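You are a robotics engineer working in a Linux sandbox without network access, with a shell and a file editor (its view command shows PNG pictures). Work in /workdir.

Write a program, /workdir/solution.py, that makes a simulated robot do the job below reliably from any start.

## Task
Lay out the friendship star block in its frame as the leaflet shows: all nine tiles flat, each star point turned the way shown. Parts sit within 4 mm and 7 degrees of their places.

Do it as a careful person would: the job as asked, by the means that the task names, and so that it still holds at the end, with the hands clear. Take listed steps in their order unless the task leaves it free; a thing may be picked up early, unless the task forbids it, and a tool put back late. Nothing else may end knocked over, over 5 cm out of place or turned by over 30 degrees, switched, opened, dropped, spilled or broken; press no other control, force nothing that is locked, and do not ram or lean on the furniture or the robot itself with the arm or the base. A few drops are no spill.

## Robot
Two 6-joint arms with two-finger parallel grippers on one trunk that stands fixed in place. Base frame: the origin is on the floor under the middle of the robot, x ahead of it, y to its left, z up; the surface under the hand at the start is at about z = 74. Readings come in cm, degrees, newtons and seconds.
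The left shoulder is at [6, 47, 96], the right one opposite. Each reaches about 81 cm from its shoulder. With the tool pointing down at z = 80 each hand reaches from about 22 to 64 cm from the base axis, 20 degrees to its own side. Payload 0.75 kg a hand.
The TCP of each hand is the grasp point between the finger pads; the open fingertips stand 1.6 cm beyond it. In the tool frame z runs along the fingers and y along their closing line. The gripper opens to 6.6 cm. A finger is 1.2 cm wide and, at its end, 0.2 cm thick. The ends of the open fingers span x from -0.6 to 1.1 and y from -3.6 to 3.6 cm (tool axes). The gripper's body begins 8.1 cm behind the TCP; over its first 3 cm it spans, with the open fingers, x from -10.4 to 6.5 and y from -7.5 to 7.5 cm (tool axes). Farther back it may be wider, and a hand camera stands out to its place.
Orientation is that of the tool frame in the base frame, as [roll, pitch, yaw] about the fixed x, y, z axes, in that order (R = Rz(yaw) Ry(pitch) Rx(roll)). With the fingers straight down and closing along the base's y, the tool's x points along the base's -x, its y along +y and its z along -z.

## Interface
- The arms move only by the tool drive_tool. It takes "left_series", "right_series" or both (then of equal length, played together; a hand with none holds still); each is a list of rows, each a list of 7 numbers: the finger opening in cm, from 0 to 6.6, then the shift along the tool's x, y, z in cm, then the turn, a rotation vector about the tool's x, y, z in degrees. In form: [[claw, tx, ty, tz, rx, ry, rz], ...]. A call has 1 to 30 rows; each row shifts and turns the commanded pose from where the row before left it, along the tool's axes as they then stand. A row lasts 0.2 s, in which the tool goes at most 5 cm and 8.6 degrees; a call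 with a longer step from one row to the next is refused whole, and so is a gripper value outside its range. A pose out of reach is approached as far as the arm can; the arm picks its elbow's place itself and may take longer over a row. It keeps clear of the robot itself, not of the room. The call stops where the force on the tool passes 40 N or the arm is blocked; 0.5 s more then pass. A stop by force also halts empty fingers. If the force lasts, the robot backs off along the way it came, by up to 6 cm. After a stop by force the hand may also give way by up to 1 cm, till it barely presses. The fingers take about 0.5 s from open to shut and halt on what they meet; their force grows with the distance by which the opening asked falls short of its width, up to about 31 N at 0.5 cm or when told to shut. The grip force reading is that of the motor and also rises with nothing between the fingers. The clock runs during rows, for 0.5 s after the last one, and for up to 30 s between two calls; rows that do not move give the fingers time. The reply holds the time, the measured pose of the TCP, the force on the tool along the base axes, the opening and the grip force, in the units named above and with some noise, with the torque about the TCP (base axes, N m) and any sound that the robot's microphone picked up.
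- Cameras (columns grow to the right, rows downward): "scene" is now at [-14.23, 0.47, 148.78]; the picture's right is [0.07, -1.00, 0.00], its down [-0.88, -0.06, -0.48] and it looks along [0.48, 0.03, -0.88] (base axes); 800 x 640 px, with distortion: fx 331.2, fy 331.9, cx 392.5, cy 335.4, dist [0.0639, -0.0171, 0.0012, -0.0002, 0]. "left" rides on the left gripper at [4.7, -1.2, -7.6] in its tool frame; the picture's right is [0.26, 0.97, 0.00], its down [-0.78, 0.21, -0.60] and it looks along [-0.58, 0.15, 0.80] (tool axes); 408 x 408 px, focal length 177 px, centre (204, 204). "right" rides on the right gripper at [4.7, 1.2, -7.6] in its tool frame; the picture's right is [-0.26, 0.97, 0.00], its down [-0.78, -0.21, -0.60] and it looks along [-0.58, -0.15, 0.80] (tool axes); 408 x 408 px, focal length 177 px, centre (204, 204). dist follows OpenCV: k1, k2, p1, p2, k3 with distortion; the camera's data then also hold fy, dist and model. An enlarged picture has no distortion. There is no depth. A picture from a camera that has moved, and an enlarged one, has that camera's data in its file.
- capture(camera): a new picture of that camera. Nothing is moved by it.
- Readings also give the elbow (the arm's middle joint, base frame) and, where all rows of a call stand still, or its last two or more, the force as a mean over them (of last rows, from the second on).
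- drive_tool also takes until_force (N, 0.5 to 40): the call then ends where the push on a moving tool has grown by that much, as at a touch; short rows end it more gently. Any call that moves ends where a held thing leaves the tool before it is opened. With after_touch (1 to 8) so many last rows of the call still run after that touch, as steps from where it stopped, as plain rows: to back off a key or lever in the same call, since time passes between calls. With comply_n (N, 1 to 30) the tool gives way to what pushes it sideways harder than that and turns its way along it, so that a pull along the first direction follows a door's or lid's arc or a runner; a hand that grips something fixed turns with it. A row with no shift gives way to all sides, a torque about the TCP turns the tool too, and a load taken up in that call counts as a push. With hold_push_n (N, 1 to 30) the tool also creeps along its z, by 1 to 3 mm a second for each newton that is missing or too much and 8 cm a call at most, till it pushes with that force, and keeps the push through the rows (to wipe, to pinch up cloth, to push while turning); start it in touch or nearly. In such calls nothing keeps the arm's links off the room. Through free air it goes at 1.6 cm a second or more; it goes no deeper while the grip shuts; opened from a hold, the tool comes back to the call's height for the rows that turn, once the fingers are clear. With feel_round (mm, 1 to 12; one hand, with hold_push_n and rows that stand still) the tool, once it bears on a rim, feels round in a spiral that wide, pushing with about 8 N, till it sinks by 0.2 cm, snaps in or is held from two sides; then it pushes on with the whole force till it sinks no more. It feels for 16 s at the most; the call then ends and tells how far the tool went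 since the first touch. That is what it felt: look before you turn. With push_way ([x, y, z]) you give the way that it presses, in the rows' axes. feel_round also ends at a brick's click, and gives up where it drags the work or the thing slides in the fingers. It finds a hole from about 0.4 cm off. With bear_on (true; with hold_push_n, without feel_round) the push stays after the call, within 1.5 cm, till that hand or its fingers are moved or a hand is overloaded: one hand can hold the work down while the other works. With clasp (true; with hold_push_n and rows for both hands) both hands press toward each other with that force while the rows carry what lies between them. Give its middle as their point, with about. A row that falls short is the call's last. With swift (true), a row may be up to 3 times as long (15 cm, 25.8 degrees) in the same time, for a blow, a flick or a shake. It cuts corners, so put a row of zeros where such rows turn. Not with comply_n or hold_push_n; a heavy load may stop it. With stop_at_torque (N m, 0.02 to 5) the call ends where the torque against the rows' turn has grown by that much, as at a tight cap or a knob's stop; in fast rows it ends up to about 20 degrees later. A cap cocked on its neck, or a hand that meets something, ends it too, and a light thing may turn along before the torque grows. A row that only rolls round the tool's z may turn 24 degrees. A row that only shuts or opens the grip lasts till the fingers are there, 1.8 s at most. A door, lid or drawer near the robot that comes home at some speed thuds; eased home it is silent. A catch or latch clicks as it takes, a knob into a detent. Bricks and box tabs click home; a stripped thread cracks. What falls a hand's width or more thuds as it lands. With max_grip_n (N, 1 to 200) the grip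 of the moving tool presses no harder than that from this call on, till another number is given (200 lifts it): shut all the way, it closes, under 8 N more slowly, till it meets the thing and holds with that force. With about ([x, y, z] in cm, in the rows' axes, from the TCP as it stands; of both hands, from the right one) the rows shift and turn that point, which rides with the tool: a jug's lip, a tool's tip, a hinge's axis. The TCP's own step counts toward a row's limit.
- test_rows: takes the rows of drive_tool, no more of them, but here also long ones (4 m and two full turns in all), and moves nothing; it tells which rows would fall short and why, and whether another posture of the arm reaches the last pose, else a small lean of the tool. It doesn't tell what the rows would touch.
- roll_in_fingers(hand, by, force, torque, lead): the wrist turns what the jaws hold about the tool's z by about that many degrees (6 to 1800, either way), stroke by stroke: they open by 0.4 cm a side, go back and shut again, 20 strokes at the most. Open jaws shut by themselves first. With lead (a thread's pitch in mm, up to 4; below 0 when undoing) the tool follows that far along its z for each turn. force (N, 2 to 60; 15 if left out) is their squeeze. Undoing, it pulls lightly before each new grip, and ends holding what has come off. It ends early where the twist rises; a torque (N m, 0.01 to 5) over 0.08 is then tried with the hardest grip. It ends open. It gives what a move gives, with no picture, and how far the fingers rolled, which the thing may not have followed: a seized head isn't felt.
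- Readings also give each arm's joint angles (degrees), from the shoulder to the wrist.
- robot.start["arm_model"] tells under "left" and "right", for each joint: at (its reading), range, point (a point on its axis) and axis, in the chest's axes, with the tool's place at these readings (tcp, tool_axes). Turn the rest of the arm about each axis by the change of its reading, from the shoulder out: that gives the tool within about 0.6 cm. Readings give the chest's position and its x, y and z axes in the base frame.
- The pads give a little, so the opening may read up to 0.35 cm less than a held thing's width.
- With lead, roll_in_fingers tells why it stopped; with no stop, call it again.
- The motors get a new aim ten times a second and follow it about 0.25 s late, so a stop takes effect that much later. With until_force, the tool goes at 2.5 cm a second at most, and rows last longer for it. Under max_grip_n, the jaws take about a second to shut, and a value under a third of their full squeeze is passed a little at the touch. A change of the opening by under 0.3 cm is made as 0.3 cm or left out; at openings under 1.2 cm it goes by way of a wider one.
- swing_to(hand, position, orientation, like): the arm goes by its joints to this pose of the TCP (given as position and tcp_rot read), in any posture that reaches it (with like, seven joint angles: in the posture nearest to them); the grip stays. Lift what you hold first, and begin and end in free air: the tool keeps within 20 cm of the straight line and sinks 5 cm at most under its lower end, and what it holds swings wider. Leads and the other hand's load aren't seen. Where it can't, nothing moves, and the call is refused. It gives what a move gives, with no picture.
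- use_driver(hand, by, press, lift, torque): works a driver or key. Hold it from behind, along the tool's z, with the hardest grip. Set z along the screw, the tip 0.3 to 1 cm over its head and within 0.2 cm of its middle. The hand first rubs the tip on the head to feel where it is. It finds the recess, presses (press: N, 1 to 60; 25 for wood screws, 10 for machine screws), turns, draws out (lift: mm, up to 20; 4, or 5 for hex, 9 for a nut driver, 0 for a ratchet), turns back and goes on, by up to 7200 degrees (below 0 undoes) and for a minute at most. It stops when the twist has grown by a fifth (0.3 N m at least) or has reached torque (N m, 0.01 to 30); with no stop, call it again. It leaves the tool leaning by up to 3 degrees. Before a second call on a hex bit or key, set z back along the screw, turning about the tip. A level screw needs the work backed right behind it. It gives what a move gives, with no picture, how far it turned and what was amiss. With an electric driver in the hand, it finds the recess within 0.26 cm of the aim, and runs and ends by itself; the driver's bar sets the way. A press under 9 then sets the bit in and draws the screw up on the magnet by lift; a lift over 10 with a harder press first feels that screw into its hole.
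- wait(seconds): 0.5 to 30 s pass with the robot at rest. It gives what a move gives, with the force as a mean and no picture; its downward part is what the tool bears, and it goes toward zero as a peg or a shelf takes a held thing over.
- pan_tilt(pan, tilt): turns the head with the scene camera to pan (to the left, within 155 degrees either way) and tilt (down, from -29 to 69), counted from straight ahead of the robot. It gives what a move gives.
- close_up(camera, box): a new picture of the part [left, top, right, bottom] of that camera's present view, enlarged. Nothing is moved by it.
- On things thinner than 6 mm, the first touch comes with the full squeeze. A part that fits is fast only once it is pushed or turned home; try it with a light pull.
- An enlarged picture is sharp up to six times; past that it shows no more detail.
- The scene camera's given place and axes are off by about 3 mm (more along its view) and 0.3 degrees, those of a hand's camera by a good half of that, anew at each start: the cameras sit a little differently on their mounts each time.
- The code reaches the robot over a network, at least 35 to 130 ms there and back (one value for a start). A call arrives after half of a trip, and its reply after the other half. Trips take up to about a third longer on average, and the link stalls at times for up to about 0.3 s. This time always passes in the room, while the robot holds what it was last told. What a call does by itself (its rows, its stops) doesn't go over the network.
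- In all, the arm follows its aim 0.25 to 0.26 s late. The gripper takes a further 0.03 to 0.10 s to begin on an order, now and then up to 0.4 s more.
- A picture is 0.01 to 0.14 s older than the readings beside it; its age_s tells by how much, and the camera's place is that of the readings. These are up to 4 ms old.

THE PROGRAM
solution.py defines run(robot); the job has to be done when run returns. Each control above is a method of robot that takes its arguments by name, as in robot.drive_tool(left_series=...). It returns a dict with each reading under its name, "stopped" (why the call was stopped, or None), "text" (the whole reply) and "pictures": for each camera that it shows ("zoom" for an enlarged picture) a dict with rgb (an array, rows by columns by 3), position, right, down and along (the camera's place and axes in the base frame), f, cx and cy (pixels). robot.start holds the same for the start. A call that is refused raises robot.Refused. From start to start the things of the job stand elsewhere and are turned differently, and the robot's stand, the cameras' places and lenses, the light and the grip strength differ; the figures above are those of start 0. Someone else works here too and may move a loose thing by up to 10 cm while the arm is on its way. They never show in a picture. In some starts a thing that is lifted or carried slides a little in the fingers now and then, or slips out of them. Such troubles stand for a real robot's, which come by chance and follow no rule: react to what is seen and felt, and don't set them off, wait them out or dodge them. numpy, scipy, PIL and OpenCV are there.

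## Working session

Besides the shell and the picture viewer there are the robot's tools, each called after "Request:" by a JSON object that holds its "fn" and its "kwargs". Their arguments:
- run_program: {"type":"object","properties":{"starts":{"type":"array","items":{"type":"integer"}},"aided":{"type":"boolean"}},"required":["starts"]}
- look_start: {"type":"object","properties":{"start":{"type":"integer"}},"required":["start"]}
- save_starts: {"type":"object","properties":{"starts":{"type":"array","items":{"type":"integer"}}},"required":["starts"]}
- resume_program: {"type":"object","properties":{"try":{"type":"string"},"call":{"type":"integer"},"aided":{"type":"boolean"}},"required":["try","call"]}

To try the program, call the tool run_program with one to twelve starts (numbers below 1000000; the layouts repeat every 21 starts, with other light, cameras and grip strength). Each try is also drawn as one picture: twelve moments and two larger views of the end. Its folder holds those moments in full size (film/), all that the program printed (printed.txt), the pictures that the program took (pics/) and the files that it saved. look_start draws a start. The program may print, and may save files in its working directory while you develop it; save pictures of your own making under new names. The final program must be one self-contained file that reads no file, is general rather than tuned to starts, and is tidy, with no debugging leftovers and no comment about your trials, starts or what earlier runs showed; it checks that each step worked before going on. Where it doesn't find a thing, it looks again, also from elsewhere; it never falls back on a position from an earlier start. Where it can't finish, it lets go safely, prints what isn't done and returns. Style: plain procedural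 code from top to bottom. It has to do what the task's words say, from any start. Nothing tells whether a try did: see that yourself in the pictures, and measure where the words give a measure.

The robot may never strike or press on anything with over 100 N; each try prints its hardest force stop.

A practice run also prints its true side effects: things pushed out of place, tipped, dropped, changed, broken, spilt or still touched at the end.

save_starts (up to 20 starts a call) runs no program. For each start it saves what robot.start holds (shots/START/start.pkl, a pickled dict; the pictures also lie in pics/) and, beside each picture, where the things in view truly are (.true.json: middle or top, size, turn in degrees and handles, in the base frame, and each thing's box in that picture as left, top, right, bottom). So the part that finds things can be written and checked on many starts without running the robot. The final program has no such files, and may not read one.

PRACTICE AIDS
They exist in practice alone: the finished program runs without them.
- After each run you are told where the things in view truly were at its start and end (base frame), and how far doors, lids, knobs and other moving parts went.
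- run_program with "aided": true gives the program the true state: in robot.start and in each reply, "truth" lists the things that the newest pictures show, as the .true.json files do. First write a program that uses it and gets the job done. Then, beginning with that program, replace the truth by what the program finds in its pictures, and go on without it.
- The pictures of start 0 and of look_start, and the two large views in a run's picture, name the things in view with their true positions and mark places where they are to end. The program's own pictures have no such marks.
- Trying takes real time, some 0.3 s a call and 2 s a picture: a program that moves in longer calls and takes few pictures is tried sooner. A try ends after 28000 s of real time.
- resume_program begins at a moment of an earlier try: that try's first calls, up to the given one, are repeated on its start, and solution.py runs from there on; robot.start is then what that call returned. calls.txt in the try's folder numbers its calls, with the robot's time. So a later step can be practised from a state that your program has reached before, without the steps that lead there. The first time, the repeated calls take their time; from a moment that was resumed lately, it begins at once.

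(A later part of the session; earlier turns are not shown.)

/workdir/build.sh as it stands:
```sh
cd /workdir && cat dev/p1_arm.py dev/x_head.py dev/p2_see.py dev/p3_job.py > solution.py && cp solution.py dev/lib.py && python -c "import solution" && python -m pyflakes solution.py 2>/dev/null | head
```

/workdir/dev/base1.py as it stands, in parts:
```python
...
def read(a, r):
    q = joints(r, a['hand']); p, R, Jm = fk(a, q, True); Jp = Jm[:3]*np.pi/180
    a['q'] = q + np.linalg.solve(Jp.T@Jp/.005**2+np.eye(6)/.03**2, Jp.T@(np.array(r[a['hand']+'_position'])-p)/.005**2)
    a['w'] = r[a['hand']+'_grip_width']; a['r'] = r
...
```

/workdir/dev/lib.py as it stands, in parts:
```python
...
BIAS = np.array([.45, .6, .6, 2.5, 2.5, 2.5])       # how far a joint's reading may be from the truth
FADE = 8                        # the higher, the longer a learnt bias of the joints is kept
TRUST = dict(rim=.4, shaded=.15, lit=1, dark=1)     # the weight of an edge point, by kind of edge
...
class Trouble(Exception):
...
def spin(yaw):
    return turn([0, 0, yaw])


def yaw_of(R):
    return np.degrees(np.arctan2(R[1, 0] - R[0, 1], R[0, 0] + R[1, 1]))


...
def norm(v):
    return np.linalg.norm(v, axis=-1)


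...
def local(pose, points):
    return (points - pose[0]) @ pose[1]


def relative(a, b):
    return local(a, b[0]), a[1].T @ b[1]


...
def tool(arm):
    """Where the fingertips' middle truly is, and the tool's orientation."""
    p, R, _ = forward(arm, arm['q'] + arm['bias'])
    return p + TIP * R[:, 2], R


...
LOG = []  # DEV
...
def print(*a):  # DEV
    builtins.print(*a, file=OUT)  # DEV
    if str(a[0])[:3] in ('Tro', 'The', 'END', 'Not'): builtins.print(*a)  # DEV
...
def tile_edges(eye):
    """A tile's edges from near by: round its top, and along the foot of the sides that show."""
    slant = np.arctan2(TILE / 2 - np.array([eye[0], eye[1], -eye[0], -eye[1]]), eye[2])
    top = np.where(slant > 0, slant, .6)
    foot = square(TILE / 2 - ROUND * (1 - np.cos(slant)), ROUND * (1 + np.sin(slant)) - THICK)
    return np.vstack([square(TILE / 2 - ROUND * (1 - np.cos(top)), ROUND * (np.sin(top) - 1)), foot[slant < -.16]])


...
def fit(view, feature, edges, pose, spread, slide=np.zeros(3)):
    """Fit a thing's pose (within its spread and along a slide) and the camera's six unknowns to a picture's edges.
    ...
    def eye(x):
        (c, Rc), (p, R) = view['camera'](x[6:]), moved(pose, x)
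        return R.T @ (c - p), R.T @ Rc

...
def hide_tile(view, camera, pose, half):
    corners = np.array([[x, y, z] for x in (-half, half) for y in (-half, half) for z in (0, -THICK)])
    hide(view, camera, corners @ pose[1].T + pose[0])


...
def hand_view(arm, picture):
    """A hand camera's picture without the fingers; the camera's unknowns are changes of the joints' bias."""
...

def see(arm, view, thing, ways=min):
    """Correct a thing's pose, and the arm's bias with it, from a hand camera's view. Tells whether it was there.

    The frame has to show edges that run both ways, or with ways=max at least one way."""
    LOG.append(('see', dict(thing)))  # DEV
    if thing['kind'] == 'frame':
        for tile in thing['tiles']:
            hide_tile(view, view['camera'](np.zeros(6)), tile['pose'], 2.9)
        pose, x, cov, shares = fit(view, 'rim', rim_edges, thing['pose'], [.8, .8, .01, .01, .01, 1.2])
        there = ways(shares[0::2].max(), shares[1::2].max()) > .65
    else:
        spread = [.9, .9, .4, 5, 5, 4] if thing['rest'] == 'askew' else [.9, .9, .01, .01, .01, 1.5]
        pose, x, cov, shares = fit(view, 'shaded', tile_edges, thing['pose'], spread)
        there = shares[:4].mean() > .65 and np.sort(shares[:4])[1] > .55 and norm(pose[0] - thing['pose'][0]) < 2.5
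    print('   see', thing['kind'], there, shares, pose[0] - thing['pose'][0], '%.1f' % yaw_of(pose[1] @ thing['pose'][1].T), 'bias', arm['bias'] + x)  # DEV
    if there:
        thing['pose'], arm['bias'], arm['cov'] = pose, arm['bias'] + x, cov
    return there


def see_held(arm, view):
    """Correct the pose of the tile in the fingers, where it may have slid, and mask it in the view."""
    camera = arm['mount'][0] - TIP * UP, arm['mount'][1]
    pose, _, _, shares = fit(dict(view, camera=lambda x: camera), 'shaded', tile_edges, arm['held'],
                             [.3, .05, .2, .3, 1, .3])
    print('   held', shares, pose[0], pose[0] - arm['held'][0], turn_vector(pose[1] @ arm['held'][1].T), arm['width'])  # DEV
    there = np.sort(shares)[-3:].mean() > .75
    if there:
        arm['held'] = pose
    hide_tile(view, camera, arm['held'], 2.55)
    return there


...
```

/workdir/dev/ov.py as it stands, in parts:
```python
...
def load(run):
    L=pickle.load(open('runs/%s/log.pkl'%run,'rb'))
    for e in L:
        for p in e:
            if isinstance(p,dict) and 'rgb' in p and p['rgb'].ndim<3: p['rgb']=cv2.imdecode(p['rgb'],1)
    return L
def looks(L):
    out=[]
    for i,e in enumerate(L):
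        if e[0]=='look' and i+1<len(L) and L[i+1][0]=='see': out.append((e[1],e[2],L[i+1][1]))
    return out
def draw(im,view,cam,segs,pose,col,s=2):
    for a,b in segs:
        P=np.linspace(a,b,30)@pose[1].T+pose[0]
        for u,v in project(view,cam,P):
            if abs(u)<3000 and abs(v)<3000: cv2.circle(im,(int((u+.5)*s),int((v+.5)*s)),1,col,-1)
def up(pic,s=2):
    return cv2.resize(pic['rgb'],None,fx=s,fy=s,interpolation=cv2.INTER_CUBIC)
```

```bash
cd /workdir && cut -c1-230 runs/023_start1007/log.txt | head -150
```

```text
calibrated left [ 4.45 -1.02 -7.4 ] [1.   1.   1.   0.89] [ 0.01 -0.01 -0.02  0.02] 6.6
calibrated right [ 4.66  1.26 -7.6 ] [1. 1. 1. 1.] [ 0.15  0.02 -0.13 -0.03] 6.6
star {1: np.float64(0.9595280395803147), -1: np.float64(0.8564218000479071)}
survey [0. 0.] [55.58 -1.95] 17.5 9 
shift right centre [32.04 -8.51 75.6 ] to [27.   5.  75.6] cost 0.1 True
   see centre False [0.5  0.56 0.39 0.72] [ 0.34 -0.19  0.  ] -0.6 bias [ 0.13  0.04  0.03 -0.07  0.16 -1.6 ]
   see centre False [0.72 0.56 0.06 0.5  0.61] [ 0.3  -0.18 -0.  ] -0.5 bias [ 0.1  -0.03 -0.01 -0.    0.18 -1.2 ]
   see centre False [0.72 0.56 0.78 0.33 0.5 ] [ 0.31 -0.05  0.  ] -0.6 bias [ 0.1   0.03  0.05 -0.22  0.37 -1.42]
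   see centre False [0.67 0.33 0.67 0.67] [ 0.34 -0.13 -0.  ] -0.6 bias [ 0.1  -0.05 -0.01  0.    0.23 -1.06]
Trouble: the centre is not where it was seen
survey [0. 0.] [55.61 -1.91] 17.5 9 
shift right centre [32.04 -8.51 75.6 ] to [27.   5.  75.6] cost 0.1 True
   see centre False [0.67 0.56 0.44 0.44] [ 0.36 -0.23  0.  ] -0.7 bias [ 0.14  0.05  0.03 -0.1   0.11 -1.69]
   see centre False [0.56 0.5  0.39 0.56 0.39] [ 0.16 -0.25  0.  ] -0.3 bias [ 0.08  0.12  0.05  0.17 -0.05 -0.84]
   see centre False [0.83 0.67 0.67 0.28 0.56] [ 0.35 -0.03 -0.  ] -0.7 bias [ 0.1   0.02  0.04 -0.22  0.42 -1.45]
   see centre False [0.5  0.56 0.5  0.72] [ 0.28 -0.14  0.  ] -0.6 bias [ 0.09  0.04  0.03 -0.05  0.1  -1.11]
   lower 0 [ 0.35 -0.33  0.09] trim -0.03
   lower 1 [0.14 0.2  0.74] trim -0.08
Trouble: the hand does not come down where it should
survey [0. 0.] [55.61 -1.91] 17.5 9 
shift right centre [31.92 -8.42 75.6 ] to [27.   5.  75.6] cost 0.1 True
   see centre False [0.39 0.44 0.5  0.56] [ 0.35 -0.14  0.  ] -0.4 bias [ 0.08  0.02  0.03  0.21  0.19 -0.6 ]
   see centre False [0.56 0.33 0.33 0.56 0.56] [ 0.19 -0.24  0.  ] -0.2 bias [ 0.06  0.05  0.01  0.29 -0.14 -0.39]
   see centre False [0.44 0.44 0.56 0.44 0.5 ] [0.31 0.05 0.  ] -0.4 bias [ 0.06  0.04  0.06 -0.    0.43 -0.66]
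   see centre False [0.67 0.56 0.44 0.56] [ 0.32 -0.15 -0.  ] -0.4 bias [ 0.08 -0.01  0.01  0.11  0.13 -0.64]
   lower 0 [ 0.2  -0.21  0.23] trim 0.09
      sank [ 0.12 -0.31 -0.12]
   grip 5.13 [ 0.15 -0.27 -0.13]
   route [31.98 -8.49] [] [27.  5.]
survey [0. 0.] [55.6  -1.92] 17.5 9 
shift right point [ 38.79 -20.42  75.6 ] to [ 41.  -29.   75.6] cost 0.1 True
   see point False [0.5  0.5  0.44 0.39 0.67] [ 0.26 -0.01 -0.  ] -0.3 bias [ 0.05 -0.02  0.02 -0.06  0.37 -0.39]
   see point False [0.39 0.5  0.39 0.39 0.5 ] [ 0.23 -0.08 -0.  ] -0.2 bias [ 0.04  0.01  0.02  0.03  0.21 -0.29]
   see point False [0.33 0.5  0.39 0.44 0.39] [ 0.33  0.21 -0.  ] -0.3 bias [ 0.03  0.03  0.08 -0.29  0.66 -0.47]
   see point False [0.39 0.72 0.39 0.33 0.44] [0.23 0.13 0.  ] -0.3 bias [ 0.03  0.06  0.07 -0.22  0.43 -0.38]
Trouble: the point is not where it was seen
survey [0. 0.] [55.61 -1.92] 17.5 9 
shift right point [ 38.79 -20.42  75.6 ] to [ 41.  -29.   75.6] cost 0.1 True
   see point False [0.33 0.5  0.56 0.39 0.39] [ 0.28 -0.01 -0.  ] -0.4 bias [ 0.07  0.02  0.06 -0.34  0.58 -1.02]
   see point False [0.33 0.61 0.44 0.39 0.39] [ 0.23 -0.14  0.  ] -0.6 bias [ 0.09  0.04  0.04 -0.46  0.29 -1.3 ]
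   see point False [0.44 0.56 0.44 0.5  0.56] [ 0.27  0.12 -0.  ] -0.4 bias [ 0.04  0.    0.06 -0.42  0.78 -0.8 ]
   see point False [0.44 0.33 0.39 0.33] [0.16 0.05 0.  ] -0.3 bias [ 0.03  0.04  0.06 -0.24  0.45 -0.48]
   lower 0 [-0.06 -0.07  0.14] trim -0.00
      sank [-0.04 -0.08  0.04]
   grip 5.13 [-0.08 -0.05  0.  ]
   route [ 38.86 -20.2 ] [] [ 41. -29.]
survey [0. 0.] [55.6  -1.92] 17.5 9 
pull [55.6  -1.92 74.  ] [ 39. -11.  74.] [-9.19  0.25  0.92]
   see frame True [0.72 0.97 0.88 1.   1.   1.   0.54 1.  ] [-0.28  2.12  0.  ] 0.1 bias [-0.54  0.06  0.07 -3.93 -0.9   2.45]
   see frame True [0.54 0.97 0.92 0.96 0.96 1.   0.64 1.  ] [-1.63  2.16 -0.  ] 1.0 bias [-1.08  0.01  0.03 -3.83 -1.03  3.18]
Trouble: the frame lies farther off than it seemed
survey [-0.6  0.6] [49.41  5.47] 27.3 9 
shift left corner [38.87 19.18 75.6 ] to [28.  28.  75.6] cost 0.0 True
   see corner True [0.94 0.94 1.   1.   0.72] [ 0.53 -0.04 -0.  ] -0.1 bias [ 0.05 -0.06  0.08  0.86  1.45  0.25]
   see corner True [0.83 1.   0.94 1.  ] [ 0.07 -0.02  0.  ] 0.0 bias [ 0.05 -0.03  0.09  0.77  1.33  0.26]
   lower 0 [-0.07 -0.04 -0.03] trim -0.08
   grip 4.96 [-0.07  0.01 -0.06]
   route [39.64 18.99] [] [28. 28.]
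survey [-0.3   0.57] [49.71  5.42] 27.3 9 
shift left point [51.23 24.47 75.6 ] to [57.  29.  75.6] cost 0.0 True
   see point True [1.   0.94 1.   1.   0.67] [ 0.25 -0.2  -0.  ] -0.6 bias [ 0.02 -0.07  0.09  0.74  1.35  0.61]
   lower 0 [-0.08  0.11 -0.06] trim -0.08
   grip 4.96 [-0.02  0.13 -0.08]
   route [51.59 24.25] [] [57. 29.]
survey [-0.18  0.47] [49.83  5.35] 27.3 9 
pull [49.83  5.35 74.  ] [42. 14. 74.] [-9.19 -0.25  0.92]
   see frame True [0.24 0.   1.   1.   1.   1.   0.34 1.  ] [ 0.52 -0.02  0.  ] -0.4 bias [ 0.16 -0.1   0.11  0.08  0.49  1.33]
   lower 0 [ 0.    0.11 -0.03] trim -0.20
   grip 2.82 [-0.09  0.   -0.04]
survey [0.08 0.46] [42.17 12.81] 14.1 9 
shift right corner [ 60.14 -22.91  75.6 ] to [ 50.  -12.   75.6] cost 0.1 True
   see corner False [0.4  0.61 0.5  0.31] [ 1.24 -1.95  0.  ] 0.0 bias [-0.63  0.02  0.04 -3.78 -1.03  3.5 ]
   see corner False [0.28 0.67 0.17 0.78] [-2.26  0.19 -0.  ] 0.0 bias [-1.12  0.01 -0.12 -3.85 -1.1   3.05]
   see corner False [0.56 0.22 0.33 0.33 0.5 ] [ 1.57 -1.83 -0.  ] -0.1 bias [-0.48  0.01  0.07 -3.71 -0.97  3.32]
   see corner False [0.39 0.5  0.5  0.61] [ 1.15 -1.78  0.  ] -0.1 bias [-0.44  0.08  0.07 -3.68 -1.    3.35]
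Trouble: the corner is not where it was seen
survey [0.08 0.46] [42.17 12.82] 14.1 9 
shift right corner [ 60.14 -22.91  75.6 ] to [ 50.  -12.   75.6] cost 0.1 True
   see corner False [0.31 0.39 0.33 0.42] [ 0.47 -0.81  0.  ] -0.1 bias [-0.47  0.07  0.06 -0.83 -0.51  2.47]
   see corner False [0.61 0.5  0.39 0.72 0.44] [-0.77  0.68  0.  ] -0.2 bias [-0.82  0.09  0.   -5.84 -1.69  2.3 ]
   see corner False [0.39 0.39 0.5  0.44 0.56] [ 0.59 -0.65 -0.  ] -0.3 bias [-0.36  0.03  0.07 -0.56  0.19  1.57]
   see corner False [0.39 0.5  0.61 0.44] [ 0.43 -0.65  0.  ] -0.4 bias [-0.31  0.06  0.05 -0.81 -0.34  1.3 ]
   lower 0 [-0.07 -0.    0.97] trim 0.16
   lower 1 [ 0.05 -0.01  0.97] trim -0.02
Trouble: the hand does not come down where it should
survey [0.08 0.46] [42.17 12.82] 14.1 9 
shift right corner [ 60.27 -22.9   75.6 ] to [ 50.  -12.   75.6] cost 0.1 True
   see corner False [0.28 0.33 0.44 0.4 ] [ 0.45 -0.67  0.  ] -0.2 bias [-0.28  0.07  0.06 -0.76 -0.29  1.56]
   see corner False [0.61 0.39 0.67 0.61 0.44] [-0.94  1.08  0.  ] -0.0 bias [-0.68 -0.01 -0.04 -5.1  -1.23  1.92]
   see corner False [0.39 0.44 0.33 0.39 0.5 ] [ 0.51 -0.51 -0.  ] -0.4 bias [-0.22  0.04  0.06 -0.81  0.1   0.95]
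   see corner False [0.33 0.39 0.61 0.39] [ 0.4  -0.54  0.  ] -0.4 bias [-0.19  0.06  0.05 -0.76 -0.2   1.02]
   lower 0 [0.18 0.12 0.96] trim 0.06
   lower 1 [-0.04 -0.01  0.95] trim -0.12
Trouble: the hand does not come down where it should
survey [0.08 0.46] [42.17 12.82] 14.1 9 
shift right corner [ 60.48 -22.84  75.6 ] to [ 50.  -12.   75.6] cost 0.4 True
   see corner False [0.61 0.44 0.39 0.5  0.39] [ 0.41 -0.62  0.  ] -0.3 bias [-0.15  0.07  0.05 -0.77 -0.23  0.95]
   see corner False [0.61 0.78 0.5  0.33 0.44] [-1.43  1.07 -0.  ] -0.1 bias [-0.56 -0.13 -0.17 -4.35 -1.91  1.47]
   see corner False [0.5  0.44 0.5  0.72 0.44] [ 0.51 -0.47  0.  ] -0.5 bias [-0.11  0.05  0.07 -0.79  0.12  0.49]
   see corner False [0.39 0.39 0.44 0.44 0.56] [ 0.42 -0.53 -0.  ] -0.4 bias [-0.09  0.01  0.03 -0.69 -0.09  0.71]
   lower 0 [0.26 0.08 0.91] trim 0.10
   lower 1 [-0.    0.02  0.91] trim -0.08
Trouble: the hand does not come down where it should
survey [0.08 0.46] [42.17 12.82] 14.1 9 
shift right corner [ 60.76 -22.75  75.6 ] to [ 50.  -12.   75.6] cost 0.4 True
   see corner False [0.5  0.44 0.56 0.44 0.39] [ 0.45 -0.58 -0.  ] -0.4 bias [-0.07  0.    0.02 -0.64 -0.15  0.71]
   see corner False [0.72 0.33 0.61 0.54 0.5 ] [ 0.25 -0.58  0.  ] -0.1 bias [-0.08  0.02  0.01 -0.53 -0.32  0.97]
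   see corner False [0.5  0.39 0.39 0.61 0.5 ] [ 0.49 -0.39  0.  ] -0.5 bias [-0.05  0.07  0.08 -0.74  0.17  0.44]
   see corner False [0.5  0.5  0.39 0.44 0.44] [ 0.43 -0.42 -0.  ] -0.5 bias [-0.04 -0.01  0.02 -0.65 -0.02  0.54]
   lower 0 [0.06 0.   0.88] trim -0.10
   lower 1 [ 0.1  -0.23  0.84] trim -0.28
Trouble: the hand does not come down where it should
survey [0.08 0.46] [42.17 12.82] 14.1 8 
survey [0.08 0.46] [42.01 12.92] 14.1 8 
stray [ 54.45 -32.14  75.6 ] [('corner', '0.56', array([ 50.8 , -30.21,  78.15])), ('corner', '0.50', array([ 49.87, -29.83,  79.28]))]
stray [57.05 29.18 75.6 ] [('corner', '0.33', array([53.84, 23.75, 74.35])), ('corner', '0.30', array([51.35, 28.86, 73.68]))]
survey [0.08 0.46] [42.28 12.75] 14.1 8 
stray [37.94 32.15 75.6 ] [('corner', '0.35', array([37.71, 25.09, 77.19])), ('corner', '0.34', array([37.51, 25.08, 77.08]))]
stray [ 54.45 -32.14  75.6 ] [('corner', '0.58', array([ 51.19, -30.31,  78.08])), ('corner', '0.55', array([ 51.57, -30.5 ,  78.27]))]
survey [0.08 0.46] [42.1  12.81] 14.1 8 
stray [ 54.45 -32.14  75.6 ] [('corner', '0.60', array([ 51.04, -30.38,  78.03])), ('corner', '0.54', array([ 49.77, -29.76,  79.6 ]))]
stray [57.05 29.18 75.6 ] [('corner', '0.30', array([50.48, 23.26, 77.25])), ('corner', '0.29', array([53.53, 23.86, 74.5 ]))]
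Trouble: the frame and nine tiles are not all seen
survey [0.08 0.46] [42.1  12.81] 14.1 8 
survey [0.08 0.46] [42.03 12.91] 14.1 8 
stray [ 54.45 -32.14  75.6 ] [('corner', '0.62', array([ 50.74, -30.16,  78.59])), ('corner', '0.50', array([ 49.93, -29.87,  79.27]))]
stray [57.05 29.18 75.6 ] [('corner', '0.29', array([50.31, 28.41, 75.36])), ('corner', '0.28', array([53.45, 24.05, 74.65]))]
survey [0.08 0.46] [42.28 12.75] 14.1 8 
stray [ 54.45 -32.14  75.6 ] [('corner', '0.59', array([ 51.56, -30.45,  78.28])), ('corner', '0.52', array([ 51.47, -30.44,  78.11]))]
stray [57.05 29.18 75.6 ] [('corner', '0.30', array([51.48, 28.56, 73.82])), ('corner', '0.29', array([50.55, 28.18, 75.36]))]
survey [0.08 0.46] [42.11 12.82] 14.1 8 
stray [ 54.45 -32.14  75.6 ] [('corner', '0.56', array([ 51.09, -30.42,  78.06])), ('corner', '0.51', array([ 49.57, -29.67,  79.88]))]
stray [57.05 29.18 75.6 ] [('corner', '0.40', array([56.48, 30.32, 76.38])), ('corner', '0.35', array([51.09, 23.15, 77.  ]))]
Trouble: the frame and nine tiles are not all seen
survey [0.08 0.46] [42.11 12.82] 14.1 8 
survey [0.08 0.46] [42.03 12.91] 14.1 8 
stray [ 54.45 -32.14  75.6 ] [('corner', '0.55', array([ 50.69, -30.18,  78.6 ])), ('corner', '0.54', array([ 50.81, -30.12,  77.98]))]
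stray [57.05 29.18 75.6 ] [('corner', '0.35', array([51.24, 22.98, 76.83])), ('corner', '0.29', array([50.27, 28.47, 75.55]))]
survey [0.08 0.46] [42.27 12.74] 14.1 8 
stray [ 54.45 -32.14  75.6 ] [('corner', '0.61', array([ 51.45, -30.35,  78.34])), ('corner', '0.51', array([ 50.09, -29.7 ,  79.35]))]
stray [37.94 32.15 75.6 ] [('corner', '0.58', array([34.99, 30.5 , 78.03])), ('corner', '0.46', array([35.43, 30.58, 78.21]))]
survey [0.08 0.46] [42.1  12.82] 14.1 8 
stray [ 54.45 -32.14  75.6 ] [('corner', '0.56', array([ 50.98, -30.34,  78.1 ])), ('corner', '0.51', array([ 50.72, -30.08,  78.12]))]
stray [57.05 29.18 75.6 ] [('corner', '0.40', array([56.57, 30.43, 76.36])), ('corner', '0.31', array([51.38, 28.74, 73.74]))]
Trouble: the frame and nine tiles are not all seen
survey [0.08 0.46] [42.1  12.82] 14.1 8 
survey [0.08 0.46] [42.03 12.9 ] 14.1 8 
stray [ 54.45 -32.14  75.6 ] [('corner', '0.51', array([ 51.08, -30.42,  78.08])), ('corner', '0.42', array([ 49.68, -29.7 ,  79.42]))]
stray [57.05 29.18 75.6 ] [('corner', '0.34', array([51.13, 23.07, 76.89])), ('corner', '0.30', array([52.27, 24.18, 74.98]))]
survey [0.08 0.46] [42.27 12.75] 14.1 8 
```

View /workdir/runs/023_start1007/film.png

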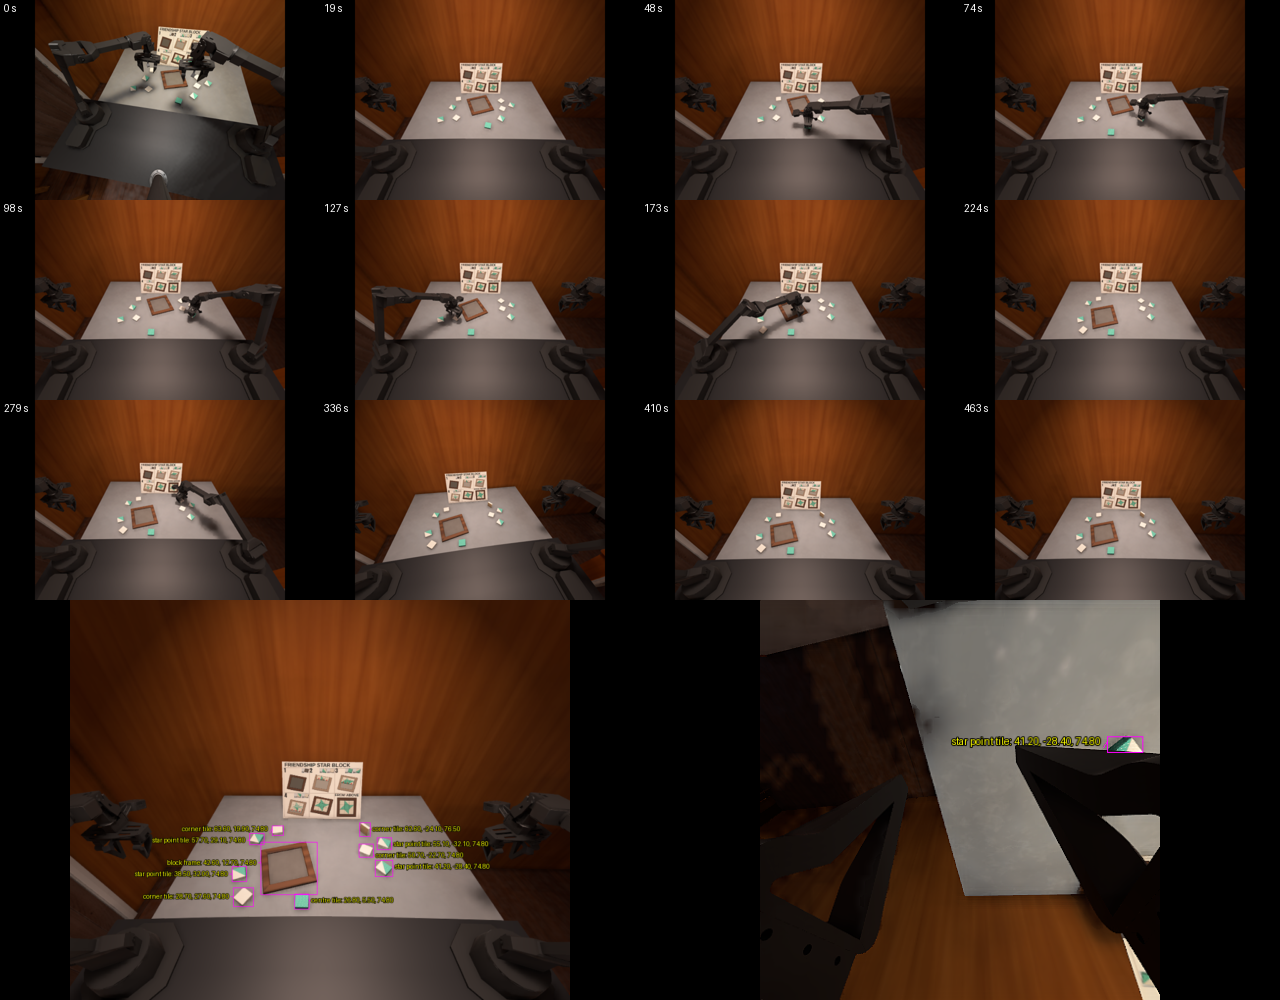

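```bash
cd /workdir && cat dev/ov.py; cat dev/t20.py
```

```text
import sys, pickle, cv2, numpy as np
sys.path.insert(0,'dev')
import importlib, subprocess
subprocess.run('cat dev/p1_arm.py dev/x_head.py dev/p2_see.py dev/p3_job.py > dev/lib.py',shell=True)
import lib
from lib import *
from builtins import print
from sheet import sheet
def load(run):
    L=pickle.load(open('runs/%s/log.pkl'%run,'rb'))
    for e in L:
        for p in e:
            if isinstance(p,dict) and 'rgb' in p and p['rgb'].ndim<3: p['rgb']=cv2.imdecode(p['rgb'],1)
    return L
def looks(L):
    out=[]
    for i,e in enumerate(L):
        if e[0]=='look' and i+1<len(L) and L[i+1][0]=='see': out.append((e[1],e[2],L[i+1][1]))
    return out
def draw(im,view,cam,segs,pose,col,s=2):
    for a,b in segs:
        P=np.linspace(a,b,30)@pose[1].T+pose[0]
        for u,v in project(view,cam,P):
            if abs(u)<3000 and abs(v)<3000: cv2.circle(im,(int((u+.5)*s),int((v+.5)*s)),1,col,-1)
def up(pic,s=2):
    return cv2.resize(pic['rgb'],None,fx=s,fy=s,interpolation=cv2.INTER_CUBIC)
from ov import *
L=load(sys.argv[1])
ls=[e for e in L if e[0]=='look']
print(len(ls))
idx=[int(a) for a in sys.argv[2:]]
ims=[]
for i in idx:
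    arm,pic=ls[i][1],ls[i][2]
    im=up(pic)
    if arm['held'] is not None:
        view=hand_view(dict(arm),pic)
        camera = arm['mount'][0] - TIP * UP, arm['mount'][1]
        eye=local(arm['held'],camera[0])
        draw(im,view,camera,tile_edges(eye),arm['held'],(255,0,0))
    cv2.putText(im,str(i),(10,30),0,1,(255,0,0),2)
    ims.append(im)
while len(ims)%2: ims.append(ims[0]*0)
cv2.imwrite('/tmp/a.png',np.vstack([np.hstack(ims[k:k+2]) for k in range(0,len(ims),2)])[:,:,::-1])
```

```bash
cd /workdir && cat > dev/t41.py <<'E'
from ov import *
L=load('023_start1007'); ls=looks(L); ims=[]
for i in (0,2,12,14):
    arm,pic,thing=ls[i]
    view=hand_view(dict(arm),pic); im=up(pic)
    cam=view['camera'](np.zeros(6))
    draw(im,view,cam,tile_edges(local(thing['pose'],cam[0])),thing['pose'],(255,0,0))
    for yaw in (0,-4,4,-8,8,-12,12):
        pose0=(thing['pose'][0],spin(yaw)@thing['pose'][1])
        pose,x,cov,sh=fit(view,'shaded',tile_edges,pose0,[.9,.9,.01,.01,.01,1.5])
        print(i,yaw,sh,pose[0]-thing['pose'][0],x,yaw_of(pose[1]@pose0[1].T))
    ims.append(im[100:500,150:650])
cv2.imwrite('v.png',np.vstack([np.hstack(ims[:2]),np.hstack(ims[2:])])[:,:,::-1])
E
python dev/t41.py
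```

```text
0 0 [0.61 0.44 0.44 0.72] [ 0.35 -0.2   0.  ] [ 0.13  0.04  0.03 -0.11  0.16 -1.7 ] -0.6664235662696872
0 -4 [1.   0.72 0.83 0.78] [ 0.38 -0.2  -0.  ] [ 0.13 -0.1  -0.03 -0.1   0.54 -1.4 ] -0.5490649732381137
0 4 [0.5  0.33 0.44 0.5 ] [ 0.2  -0.07  0.  ] [ 0.04  0.01  0.02  0.45  0.17 -0.16] -0.0655998558860829
0 -8 [1.   1.   0.89 0.83 0.78] [ 0.24 -0.13 -0.  ] [ 0.04 -0.13 -0.05  0.49  0.7   0.33] 0.12772301475065964
0 8 [0.5  0.5  0.5  0.61] [ 0.23 -0.13 -0.  ] [ 0.06 -0.01  0.    0.49  0.03 -0.28] -0.11350998420283775
0 -12 [0.83 0.94 0.83 0.83 0.61] [ 0.09 -0.03 -0.  ] [-0.04 -0.07 -0.02  1.18  0.54  1.77] 0.6896690173505062
0 12 [0.67 0.5  0.5  0.72] [ 0.28 -0.19  0.  ] [ 0.09  0.01  0.    0.49  0.01 -0.65] -0.25744465412674383
2 0 [0.78 0.56 0.72 0.33 0.56] [ 0.33 -0.03 -0.  ] [ 0.1  -0.    0.03 -0.22  0.42 -1.43] -0.6423849236066457
2 -4 [1.   1.   0.94 0.56 1.  ] [ 0.35  0.03 -0.  ] [ 0.09 -0.11 -0.02 -0.21  0.61 -1.21] -0.5318429787666317
2 4 [0.28 0.28 0.5  0.61 0.56] [0.19 0.01 0.  ] [ 0.04  0.08  0.07  0.11  0.38 -0.37] -0.15100749410311493
2 -8 [1.   1.   0.94 0.94 0.94] [ 0.22  0.04 -0.  ] [ 0.02 -0.11 -0.02  0.32  0.81  0.26] 0.15378163140671638
2 8 [0.33 0.22 0.44 0.72 0.44] [0.24 0.04 0.  ] [ 0.05  0.05  0.06  0.11  0.5  -0.46] -0.18528013702399881
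2 -12 [0.72 1.   0.78 1.   0.56] [ 0.09  0.08 -0.  ] [-0.05  0.    0.04  0.89  0.72  1.34] 0.6538068192694844
2 12 [0.44 0.28 0.33 0.5  0.56] [0.15 0.04 0.  ] [ 0.02  0.04  0.05  0.18  0.41 -0.03] 0.008773309172393317
12 0 [0.5  0.5  0.67 0.39 0.5 ] [ 0.29 -0.03 -0.  ] [ 0.07 -0.01  0.03 -0.21  0.29 -0.68] -0.5030507128742641
12 -4 [0.78 0.94 0.72 0.78 0.61] [ 0.31 -0.09 -0.  ] [ 0.08 -0.05  0.01 -0.41  0.59 -0.87] -0.6367052383603455
12 4 [0.5  0.44 0.44 0.39] [ 0.16 -0.03  0.  ] [ 0.03  0.06  0.05  0.05  0.24 -0.16] -0.12054090305655256
12 -8 [1.   0.89 0.89 0.94 0.78] [ 0.16 -0.07 -0.  ] [ 0.01 -0.06  0.    0.11  0.84  0.19] 0.13733610836335874
12 8 [0.67 0.61 0.5  0.39] [ 0.23 -0.11 -0.  ] [ 0.04 -0.06 -0.02  0.28  0.15 -0.1 ] -0.07341205958758318
12 -12 [0.44 0.56 0.89 0.67 0.78] [ 0.19  0.15 -0.  ] [-0.05 -0.04  0.02  0.69  0.49  0.94] 0.6902524518399474
12 12 [0.56 0.56 0.56 0.44] [ 0.19 -0.13 -0.  ] [ 0.05 -0.02  0.    0.08  0.09 -0.27] -0.19618147790437065
14 0 [0.33 0.5  0.39 0.44 0.39] [0.3  0.17 0.  ] [ 0.03  0.05  0.09 -0.33  0.58 -0.53] -0.39034066487471775
14 -4 [0.61 1.   0.89 1.   1.  ] [ 0.37  0.22 -0.  ] [ 0.05 -0.14 -0.01 -0.46  0.85 -0.78] -0.580767908115814
14 4 [0.5  0.33 0.39 0.28 0.56] [0.35 0.27 0.  ] [ 0.02  0.08  0.12 -0.28  0.8  -0.31] -0.20670652262277608
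14 -8 [0.94 0.94 1.   1.   1.  ] [ 0.25  0.22 -0.  ] [-0.01 -0.06  0.03 -0.04  0.98  0.04] 0.06676571247257146
14 8 [0.61 0.33 0.28 0.28 0.39] [0.31 0.3  0.  ] [-0.    0.05  0.1  -0.16  0.78 -0.08] -0.025927288420623997
14 -12 [0.83 0.61 1.   0.61 0.5 ] [0.18 0.3  0.  ] [-0.06  0.06  0.1   0.42  0.78  0.8 ] 0.666582483343577
14 12 [0.44 0.33 0.17 0.22 0.5 ] [0.28 0.31 0.  ] [-0.01  0.07  0.11 -0.17  0.75 -0.05] -0.0074052843141433995
```

View /workdir/v.png

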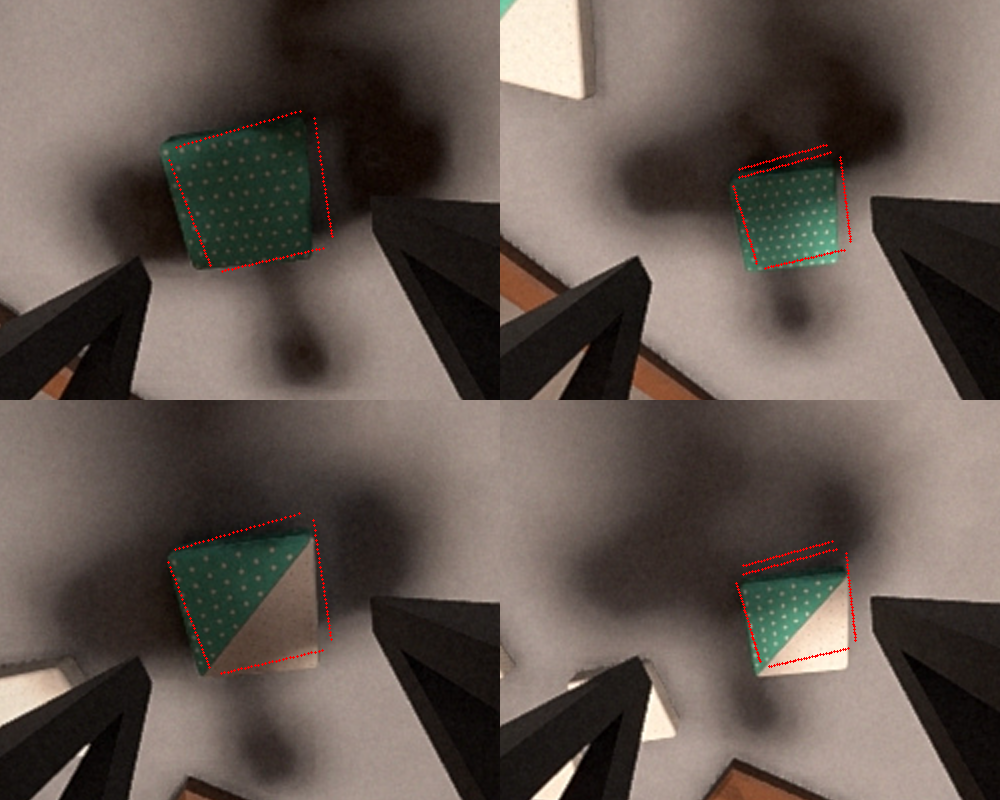

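```bash
cd /workdir && cat > dev/t42.py <<'E'
import glob, pickle, numpy as np, os
np.set_printoptions(precision=1, suppress=True, linewidth=200)
seen={}
for f in sorted(glob.glob('runs/*/log.pkl')):
    r=f.split('/')[1]
    if int(r[:3])<10: continue
    seen[r.split('start')[1]]=f
out=[]
for s,f in seen.items():
    try: L=pickle.load(open(f,'rb'))
    except Exception as e: print(f,e); continue
    row=[]
    for hand in 'left','right':
        B=np.array([e[1]['bias'] for e in L if e[0]=='look' and e[1]['hand']==hand])
        if len(B)>3:
            out.append(np.median(B[2:],0)); row.append('%s n%d %s sd %s'%(hand[0],len(B),np.median(B[2:],0),B[2:].std(0)[3:]))
    print(f.split('/')[1],' | '.join(row))
out=np.array(out); print(np.sqrt((out**2).mean(0)), abs(out).max(0))
E
python dev/t42.py; du -sh runs
```

```text
021_start1 l n7 [-0.  -0.1 -0.1  0.1  0.6 -0.7] sd [0.1 0.1 0.2] | r n39 [ 0.  -0.2 -0.1  0.7 -1.   3.6] sd [0.3 0.3 0.3]
019_start3 l n6 [ 0.2  0.1 -0.2 -0.5 -1.  -1.2] sd [0.  0.1 0.1] | r n49 [ 0.3 -0.  -0.  -0.7 -1.5 -0.9] sd [0.1 0.1 0.1]
019_start8 l n10 [ 0.2  0.2 -0.1 -0.8 -0.8 -1.5] sd [0.2 0.1 0.4] | r n43 [ 0.2  0.2  0.  -2.6 -0.3  2.2] sd [0.2 0.2 0.2]
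021_start9 l n6 [ 0.3  0.1 -0.1 -1.3 -0.6 -0.7] sd [0.1 0.  0. ] | r n33 [ 0.4  0.2 -0.  -2.6 -0.4  0.9] sd [0.2 0.2 0.1]
021_start0 l n7 [ 0.1 -0.1  0.1 -0.3  1.8 -0.6] sd [0.1 0.2 0. ] | r n40 [-0.5 -0.1  0.   3.4  1.1  2.3] sd [0.7 0.4 0.3]
013_start15 l n6 [ 0.1 -0.1 -0.   0.3  0.2 -1.5] sd [0.  0.1 0. ] | r n37 [-0.3 -0.  -0.   1.7 -0.6  4.3] sd [0.3 0.4 0.3]
020_start16 l n6 [ 0.3 -0.1  0.  -0.3 -0.8 -1.4] sd [0.  0.1 0.1] | r n38 [-0.  -0.  -0.   0.5  0.4  0.3] sd [0.1 0.1 0.2]
021_start17 l n7 [-0.1  0.2 -0.1  0.1  1.1  0. ] sd [0.3 0.5 0.2] | r n39 [ 0.3  0.1  0.1 -2.  -0.3  1.3] sd [0.6 0.1 0.4]
020_start2 l n8 [-0.2 -0.2  0.   1.5  0.5  2.8] sd [0.2 0.1 0.1] | r n36 [-0.2  0.2  0.1  0.9  0.5  0.7] sd [0.1 0.2 0.1]
017_start4 r n6 [ 0.  -0.1 -0.1  0.9 -0.1  0.5] sd [0. 0. 0.]
021_start5 l n40 [-0.   0.  -0.   0.8  1.2 -2.8] sd [0.6 0.1 0.5] | r n5 [-0.1 -0.1 -0.   0.3  1.5  1.6] sd [0.1 0.  0.1]
013_start6 l n7 [ 0.   0.1  0.1 -1.1  1.   0.8] sd [0.1 0.  0.1] | r n44 [ 0.  -0.   0.   1.7 -0.5 -0.6] sd [0.3 0.3 0.3]
013_start7 l n7 [ 0.1  0.1  0.  -1.2  1.2 -2.4] sd [0.2 0.1 0.2] | r n35 [ 0.  -0.  -0.   0.3 -0.7  1.3] sd [0.2 0.1 0.2]
018_start10 l n7 [-0.1  0.   0.   0.4  1.5  1.6] sd [0.2 0.1 0.1] | r n59 [-0.2  0.   0.1  1.4  0.6  0.7] sd [0.3 0.1 0.1]
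020_start11 l n44 [ 0.2  0.1  0.  -1.1 -0.3 -1.8] sd [0.2 0.1 0.1] | r n4 [ 0.1  0.1 -0.  -0.8  0.3 -2. ] sd [0.1 0.  0.1]
018_start12 l n7 [-0.2 -0.1 -0.1  1.3 -0.3  1.6] sd [0.1 0.1 0.2] | r n52 [ 0.  -0.1 -0.  -0.1 -1.   0.9] sd [0.1 0.1 0.1]
018_start13 l n7 [-0.1  0.  -0.1  0.4 -0.1  3.4] sd [0.3 0.2 0.2] | r n66 [ 0.2  0.1  0.  -3.2  0.5  0.8] sd [0.4 0.4 0.2]
021_start14 l n7 [ 0.1  0.1 -0.1 -0.6  0.3 -1.5] sd [0.3 0.2 0.2] | r n34 [ 0.3  0.   0.2 -0.9 -2.  -0.2] sd [0.1 0.3 0.1]
019_start18 l n6 [-0.1 -0.2 -0.   1.1 -0.3  1.2] sd [0.  0.1 0. ] | r n38 [-0.4 -0.2 -0.1  2.7  0.1  0.4] sd [0.4 0.1 0.2]
018_start19 l n7 [ 0.1  0.1 -0.  -1.8  0.5 -2.7] sd [0.1 0.1 0.1] | r n55 [-0.2 -0.  -0.1  2.1 -1.7  2.3] sd [0.2 0.1 0.1]
023_start1007 l n4 [ 0.  -0.1  0.1  0.8  1.3  0.4] sd [0.  0.  0.2] | r n42 [-0.2  0.   0.  -1.3 -0.3  1.1] sd [1.5 0.4 1.2]
[0.2 0.1 0.1 1.4 0.9 1.7] [0.5 0.2 0.2 3.4 2.  4.3]
4.9G	runs
```

```bash
cd /workdir && sh build.sh && cp dev/lib.py dev/oldlib.py && python - <<'E'
def edit(p, pairs):
    s=open(p).read()
    for a,b in pairs:
        assert s.count(a)==1,(a,s.count(a))
        s=s.replace(a,b)
    open(p,'w').write(s)
s=open('dev/p3_job.py').read()
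a=s.index("def see(arm, view, thing"); b=s.index("def see_held")
new='''def match(view, thing, ways, roll):
    """Fit a thing in a hand camera's view, from a start with the wrist's bias changed by this roll.

    Returns a score, whether the thing is there, its pose, the change of the bias and the bias's covariance."""
    change = roll * np.eye(6)[5]
    rolled = dict(view, camera=lambda x: view['camera'](x + change), seen=view['seen'].copy())
    if thing['kind'] == 'frame':
        for tile in thing['tiles']:
            hide_tile(rolled, rolled['camera'](np.zeros(6)), tile['pose'], 2.9)
        pose, x, cov, shares = fit(rolled, 'rim', rim_edges, thing['pose'], [.8, .8, .01, .01, .01, 1.2])
        there = ways(shares[0::2].max(), shares[1::2].max()) > .65
    else:
        spread = [.9, .9, .4, 5, 5, 4] if thing['rest'] == 'askew' else [.9, .9, .01, .01, .01, 1.5]
        pose, x, cov, shares = fit(rolled, 'shaded', tile_edges, thing['pose'], spread)
        shares = shares[:4]
        there = shares.mean() > .65 and np.sort(shares)[1] > .55 and norm(pose[0] - thing['pose'][0]) < 2.5
    print('   see', thing['kind'], roll, there, shares, pose[0] - thing['pose'][0], '%.1f' % yaw_of(pose[1] @ thing['pose'][1].T), 'change', x + change)  # DEV
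    return there + shares.mean() - abs(roll) / 150, there, pose, x + change, cov


def see(arm, view, thing, ways=min):
    """Correct a thing's pose, and the arm's bias with it, from a hand camera's view. Tells whether it was there.

    The frame has to show edges that run both ways, or with ways=max at least one way."""
    LOG.append(('see', dict(thing)))  # DEV
    rolls = ROLLS if arm['cov'][5, 5] > (BIAS[5] / 1.5) ** 2 else [0]
    _, there, pose, change, cov = max((match(view, thing, ways, roll) for roll in rolls), key=lambda m: m[0])
    if there:
        thing['pose'], arm['bias'], arm['cov'] = pose, arm['bias'] + change, cov
    print('   bias', there, arm['bias'], np.sqrt(np.diag(arm['cov'])))  # DEV
    return there


'''
open('dev/p3_job.py','w').write(s[:a]+new+s[b:])
edit('dev/p1_arm.py',[("FADE = 8 ","ROLLS = 0, -4, 4, -8, 8, -12, 12                    # the biases of the wrist's roll that a first look tries\nFADE = 8 ")])
E
cat > dev/t43.py <<'E'
from ov import *
import oldlib as O, lib as N, time
rng=np.random.default_rng(0)
runs=sys.argv[1:]
res={}
for r in runs:
    ls=looks(load(r))
    for i,(arm,pic,thing) in enumerate(ls):
        if arm['held'] is not None or i<3 or rng.random()<.4: continue
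        a=dict(arm); t=dict(thing)
        if not O.see(a,O.hand_view(a,pic),t): continue
        ref=relative(tool(a),t['pose'])
        noise=rng.normal(size=6)*[.3,.15,.15,2.5,2,0]; noise[5]=rng.uniform(-11,11)
        for name,M in ('old',O),('new',N):
            b=dict(arm,bias=a['bias']+noise,cov=np.diag(BIAS)**2,seen_at=arm['q']); u=dict(thing)
            t0=time.time(); v=M.hand_view(b,pic); b['bias']=a['bias']+noise; ok=M.see(b,v,u); dt=time.time()-t0
            rel=relative(tool(b),u['pose'])
            res.setdefault((name,thing['kind']=='frame'),[]).append((abs(noise[5]),ok,norm((rel[0]-ref[0])[:2]),abs(rel[0]-ref[0])[2],abs(yaw_of(rel[1]@ref[1].T)),dt))
for k,v in sorted(res.items()):
    v=np.array(v,float)
    for lo,hi in (0,3),(3,6),(6,11):
        w=v[(v[:,0]>=lo)&(v[:,0]<hi)]; g=w[w[:,1]>0]
        if len(g): print(k,lo,hi,'n',len(w),'seen',len(g),'xy',np.percentile(g[:,2],[50,90,100]),'z',np.percentile(g[:,3],[50,90,100]),'yaw',np.percentile(g[:,4],[50,90,100]),'t %.2f'%w[:,5].mean())
        else: print(k,lo,hi,len(w),0)
E
python dev/t43.py 021_start0 021_start1 021_start5 021_start9 021_start14 021_start17 020_start2 020_start11 020_start16 019_start3 019_start8 019_start18 018_start10 018_start12 018_start13
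```

```text
('new', False) 0 3 n 50 seen 50 xy [0.02 0.04 0.26] z [0.03 0.14 0.21] yaw [0.23 1.11 2.11] t 0.29
('new', False) 3 6 n 47 seen 46 xy [0.02 0.03 0.11] z [0.03 0.09 0.14] yaw [0.39 1.23 2.  ] t 0.29
('new', False) 6 11 n 98 seen 98 xy [0.02 0.03 0.28] z [0.04 0.11 0.32] yaw [0.52 1.11 1.95] t 0.29
('new', True) 0 3 n 13 seen 13 xy [0.07 0.91 1.33] z [0.03 0.13 0.47] yaw [0.06 0.14 0.35] t 0.77
('new', True) 3 6 n 11 seen 11 xy [0.03 0.34 0.94] z [0.02 0.17 0.42] yaw [0.04 0.09 0.1 ] t 0.77
('new', True) 6 11 n 16 seen 16 xy [0.15 0.84 1.12] z [0.08 0.29 0.33] yaw [0.15 0.74 1.23] t 0.76
('old', False) 0 3 n 50 seen 49 xy [0.01 0.04 0.26] z [0.03 0.1  0.21] yaw [0.25 0.82 1.43] t 0.04
('old', False) 3 6 n 47 seen 42 xy [0.02 0.05 0.23] z [0.04 0.11 0.15] yaw [1.08 1.88 3.41] t 0.04
('old', False) 6 11 n 98 seen 32 xy [0.02 0.12 3.49] z [0.05 0.13 0.25] yaw [1.91 3.46 5.69] t 0.04
('old', True) 0 3 n 13 seen 13 xy [0.07 0.19 0.43] z [0.03 0.13 0.19] yaw [0.06 0.14 0.23] t 0.11
('old', True) 3 6 n 11 seen 10 xy [0.02 0.05 0.09] z [0.01 0.08 0.17] yaw [0.04 0.09 0.1 ] t 0.11
('old', True) 6 11 n 16 seen 13 xy [0.11 0.96 1.12] z [0.08 0.25 0.33] yaw [0.11 0.85 1.39] t 0.11
```

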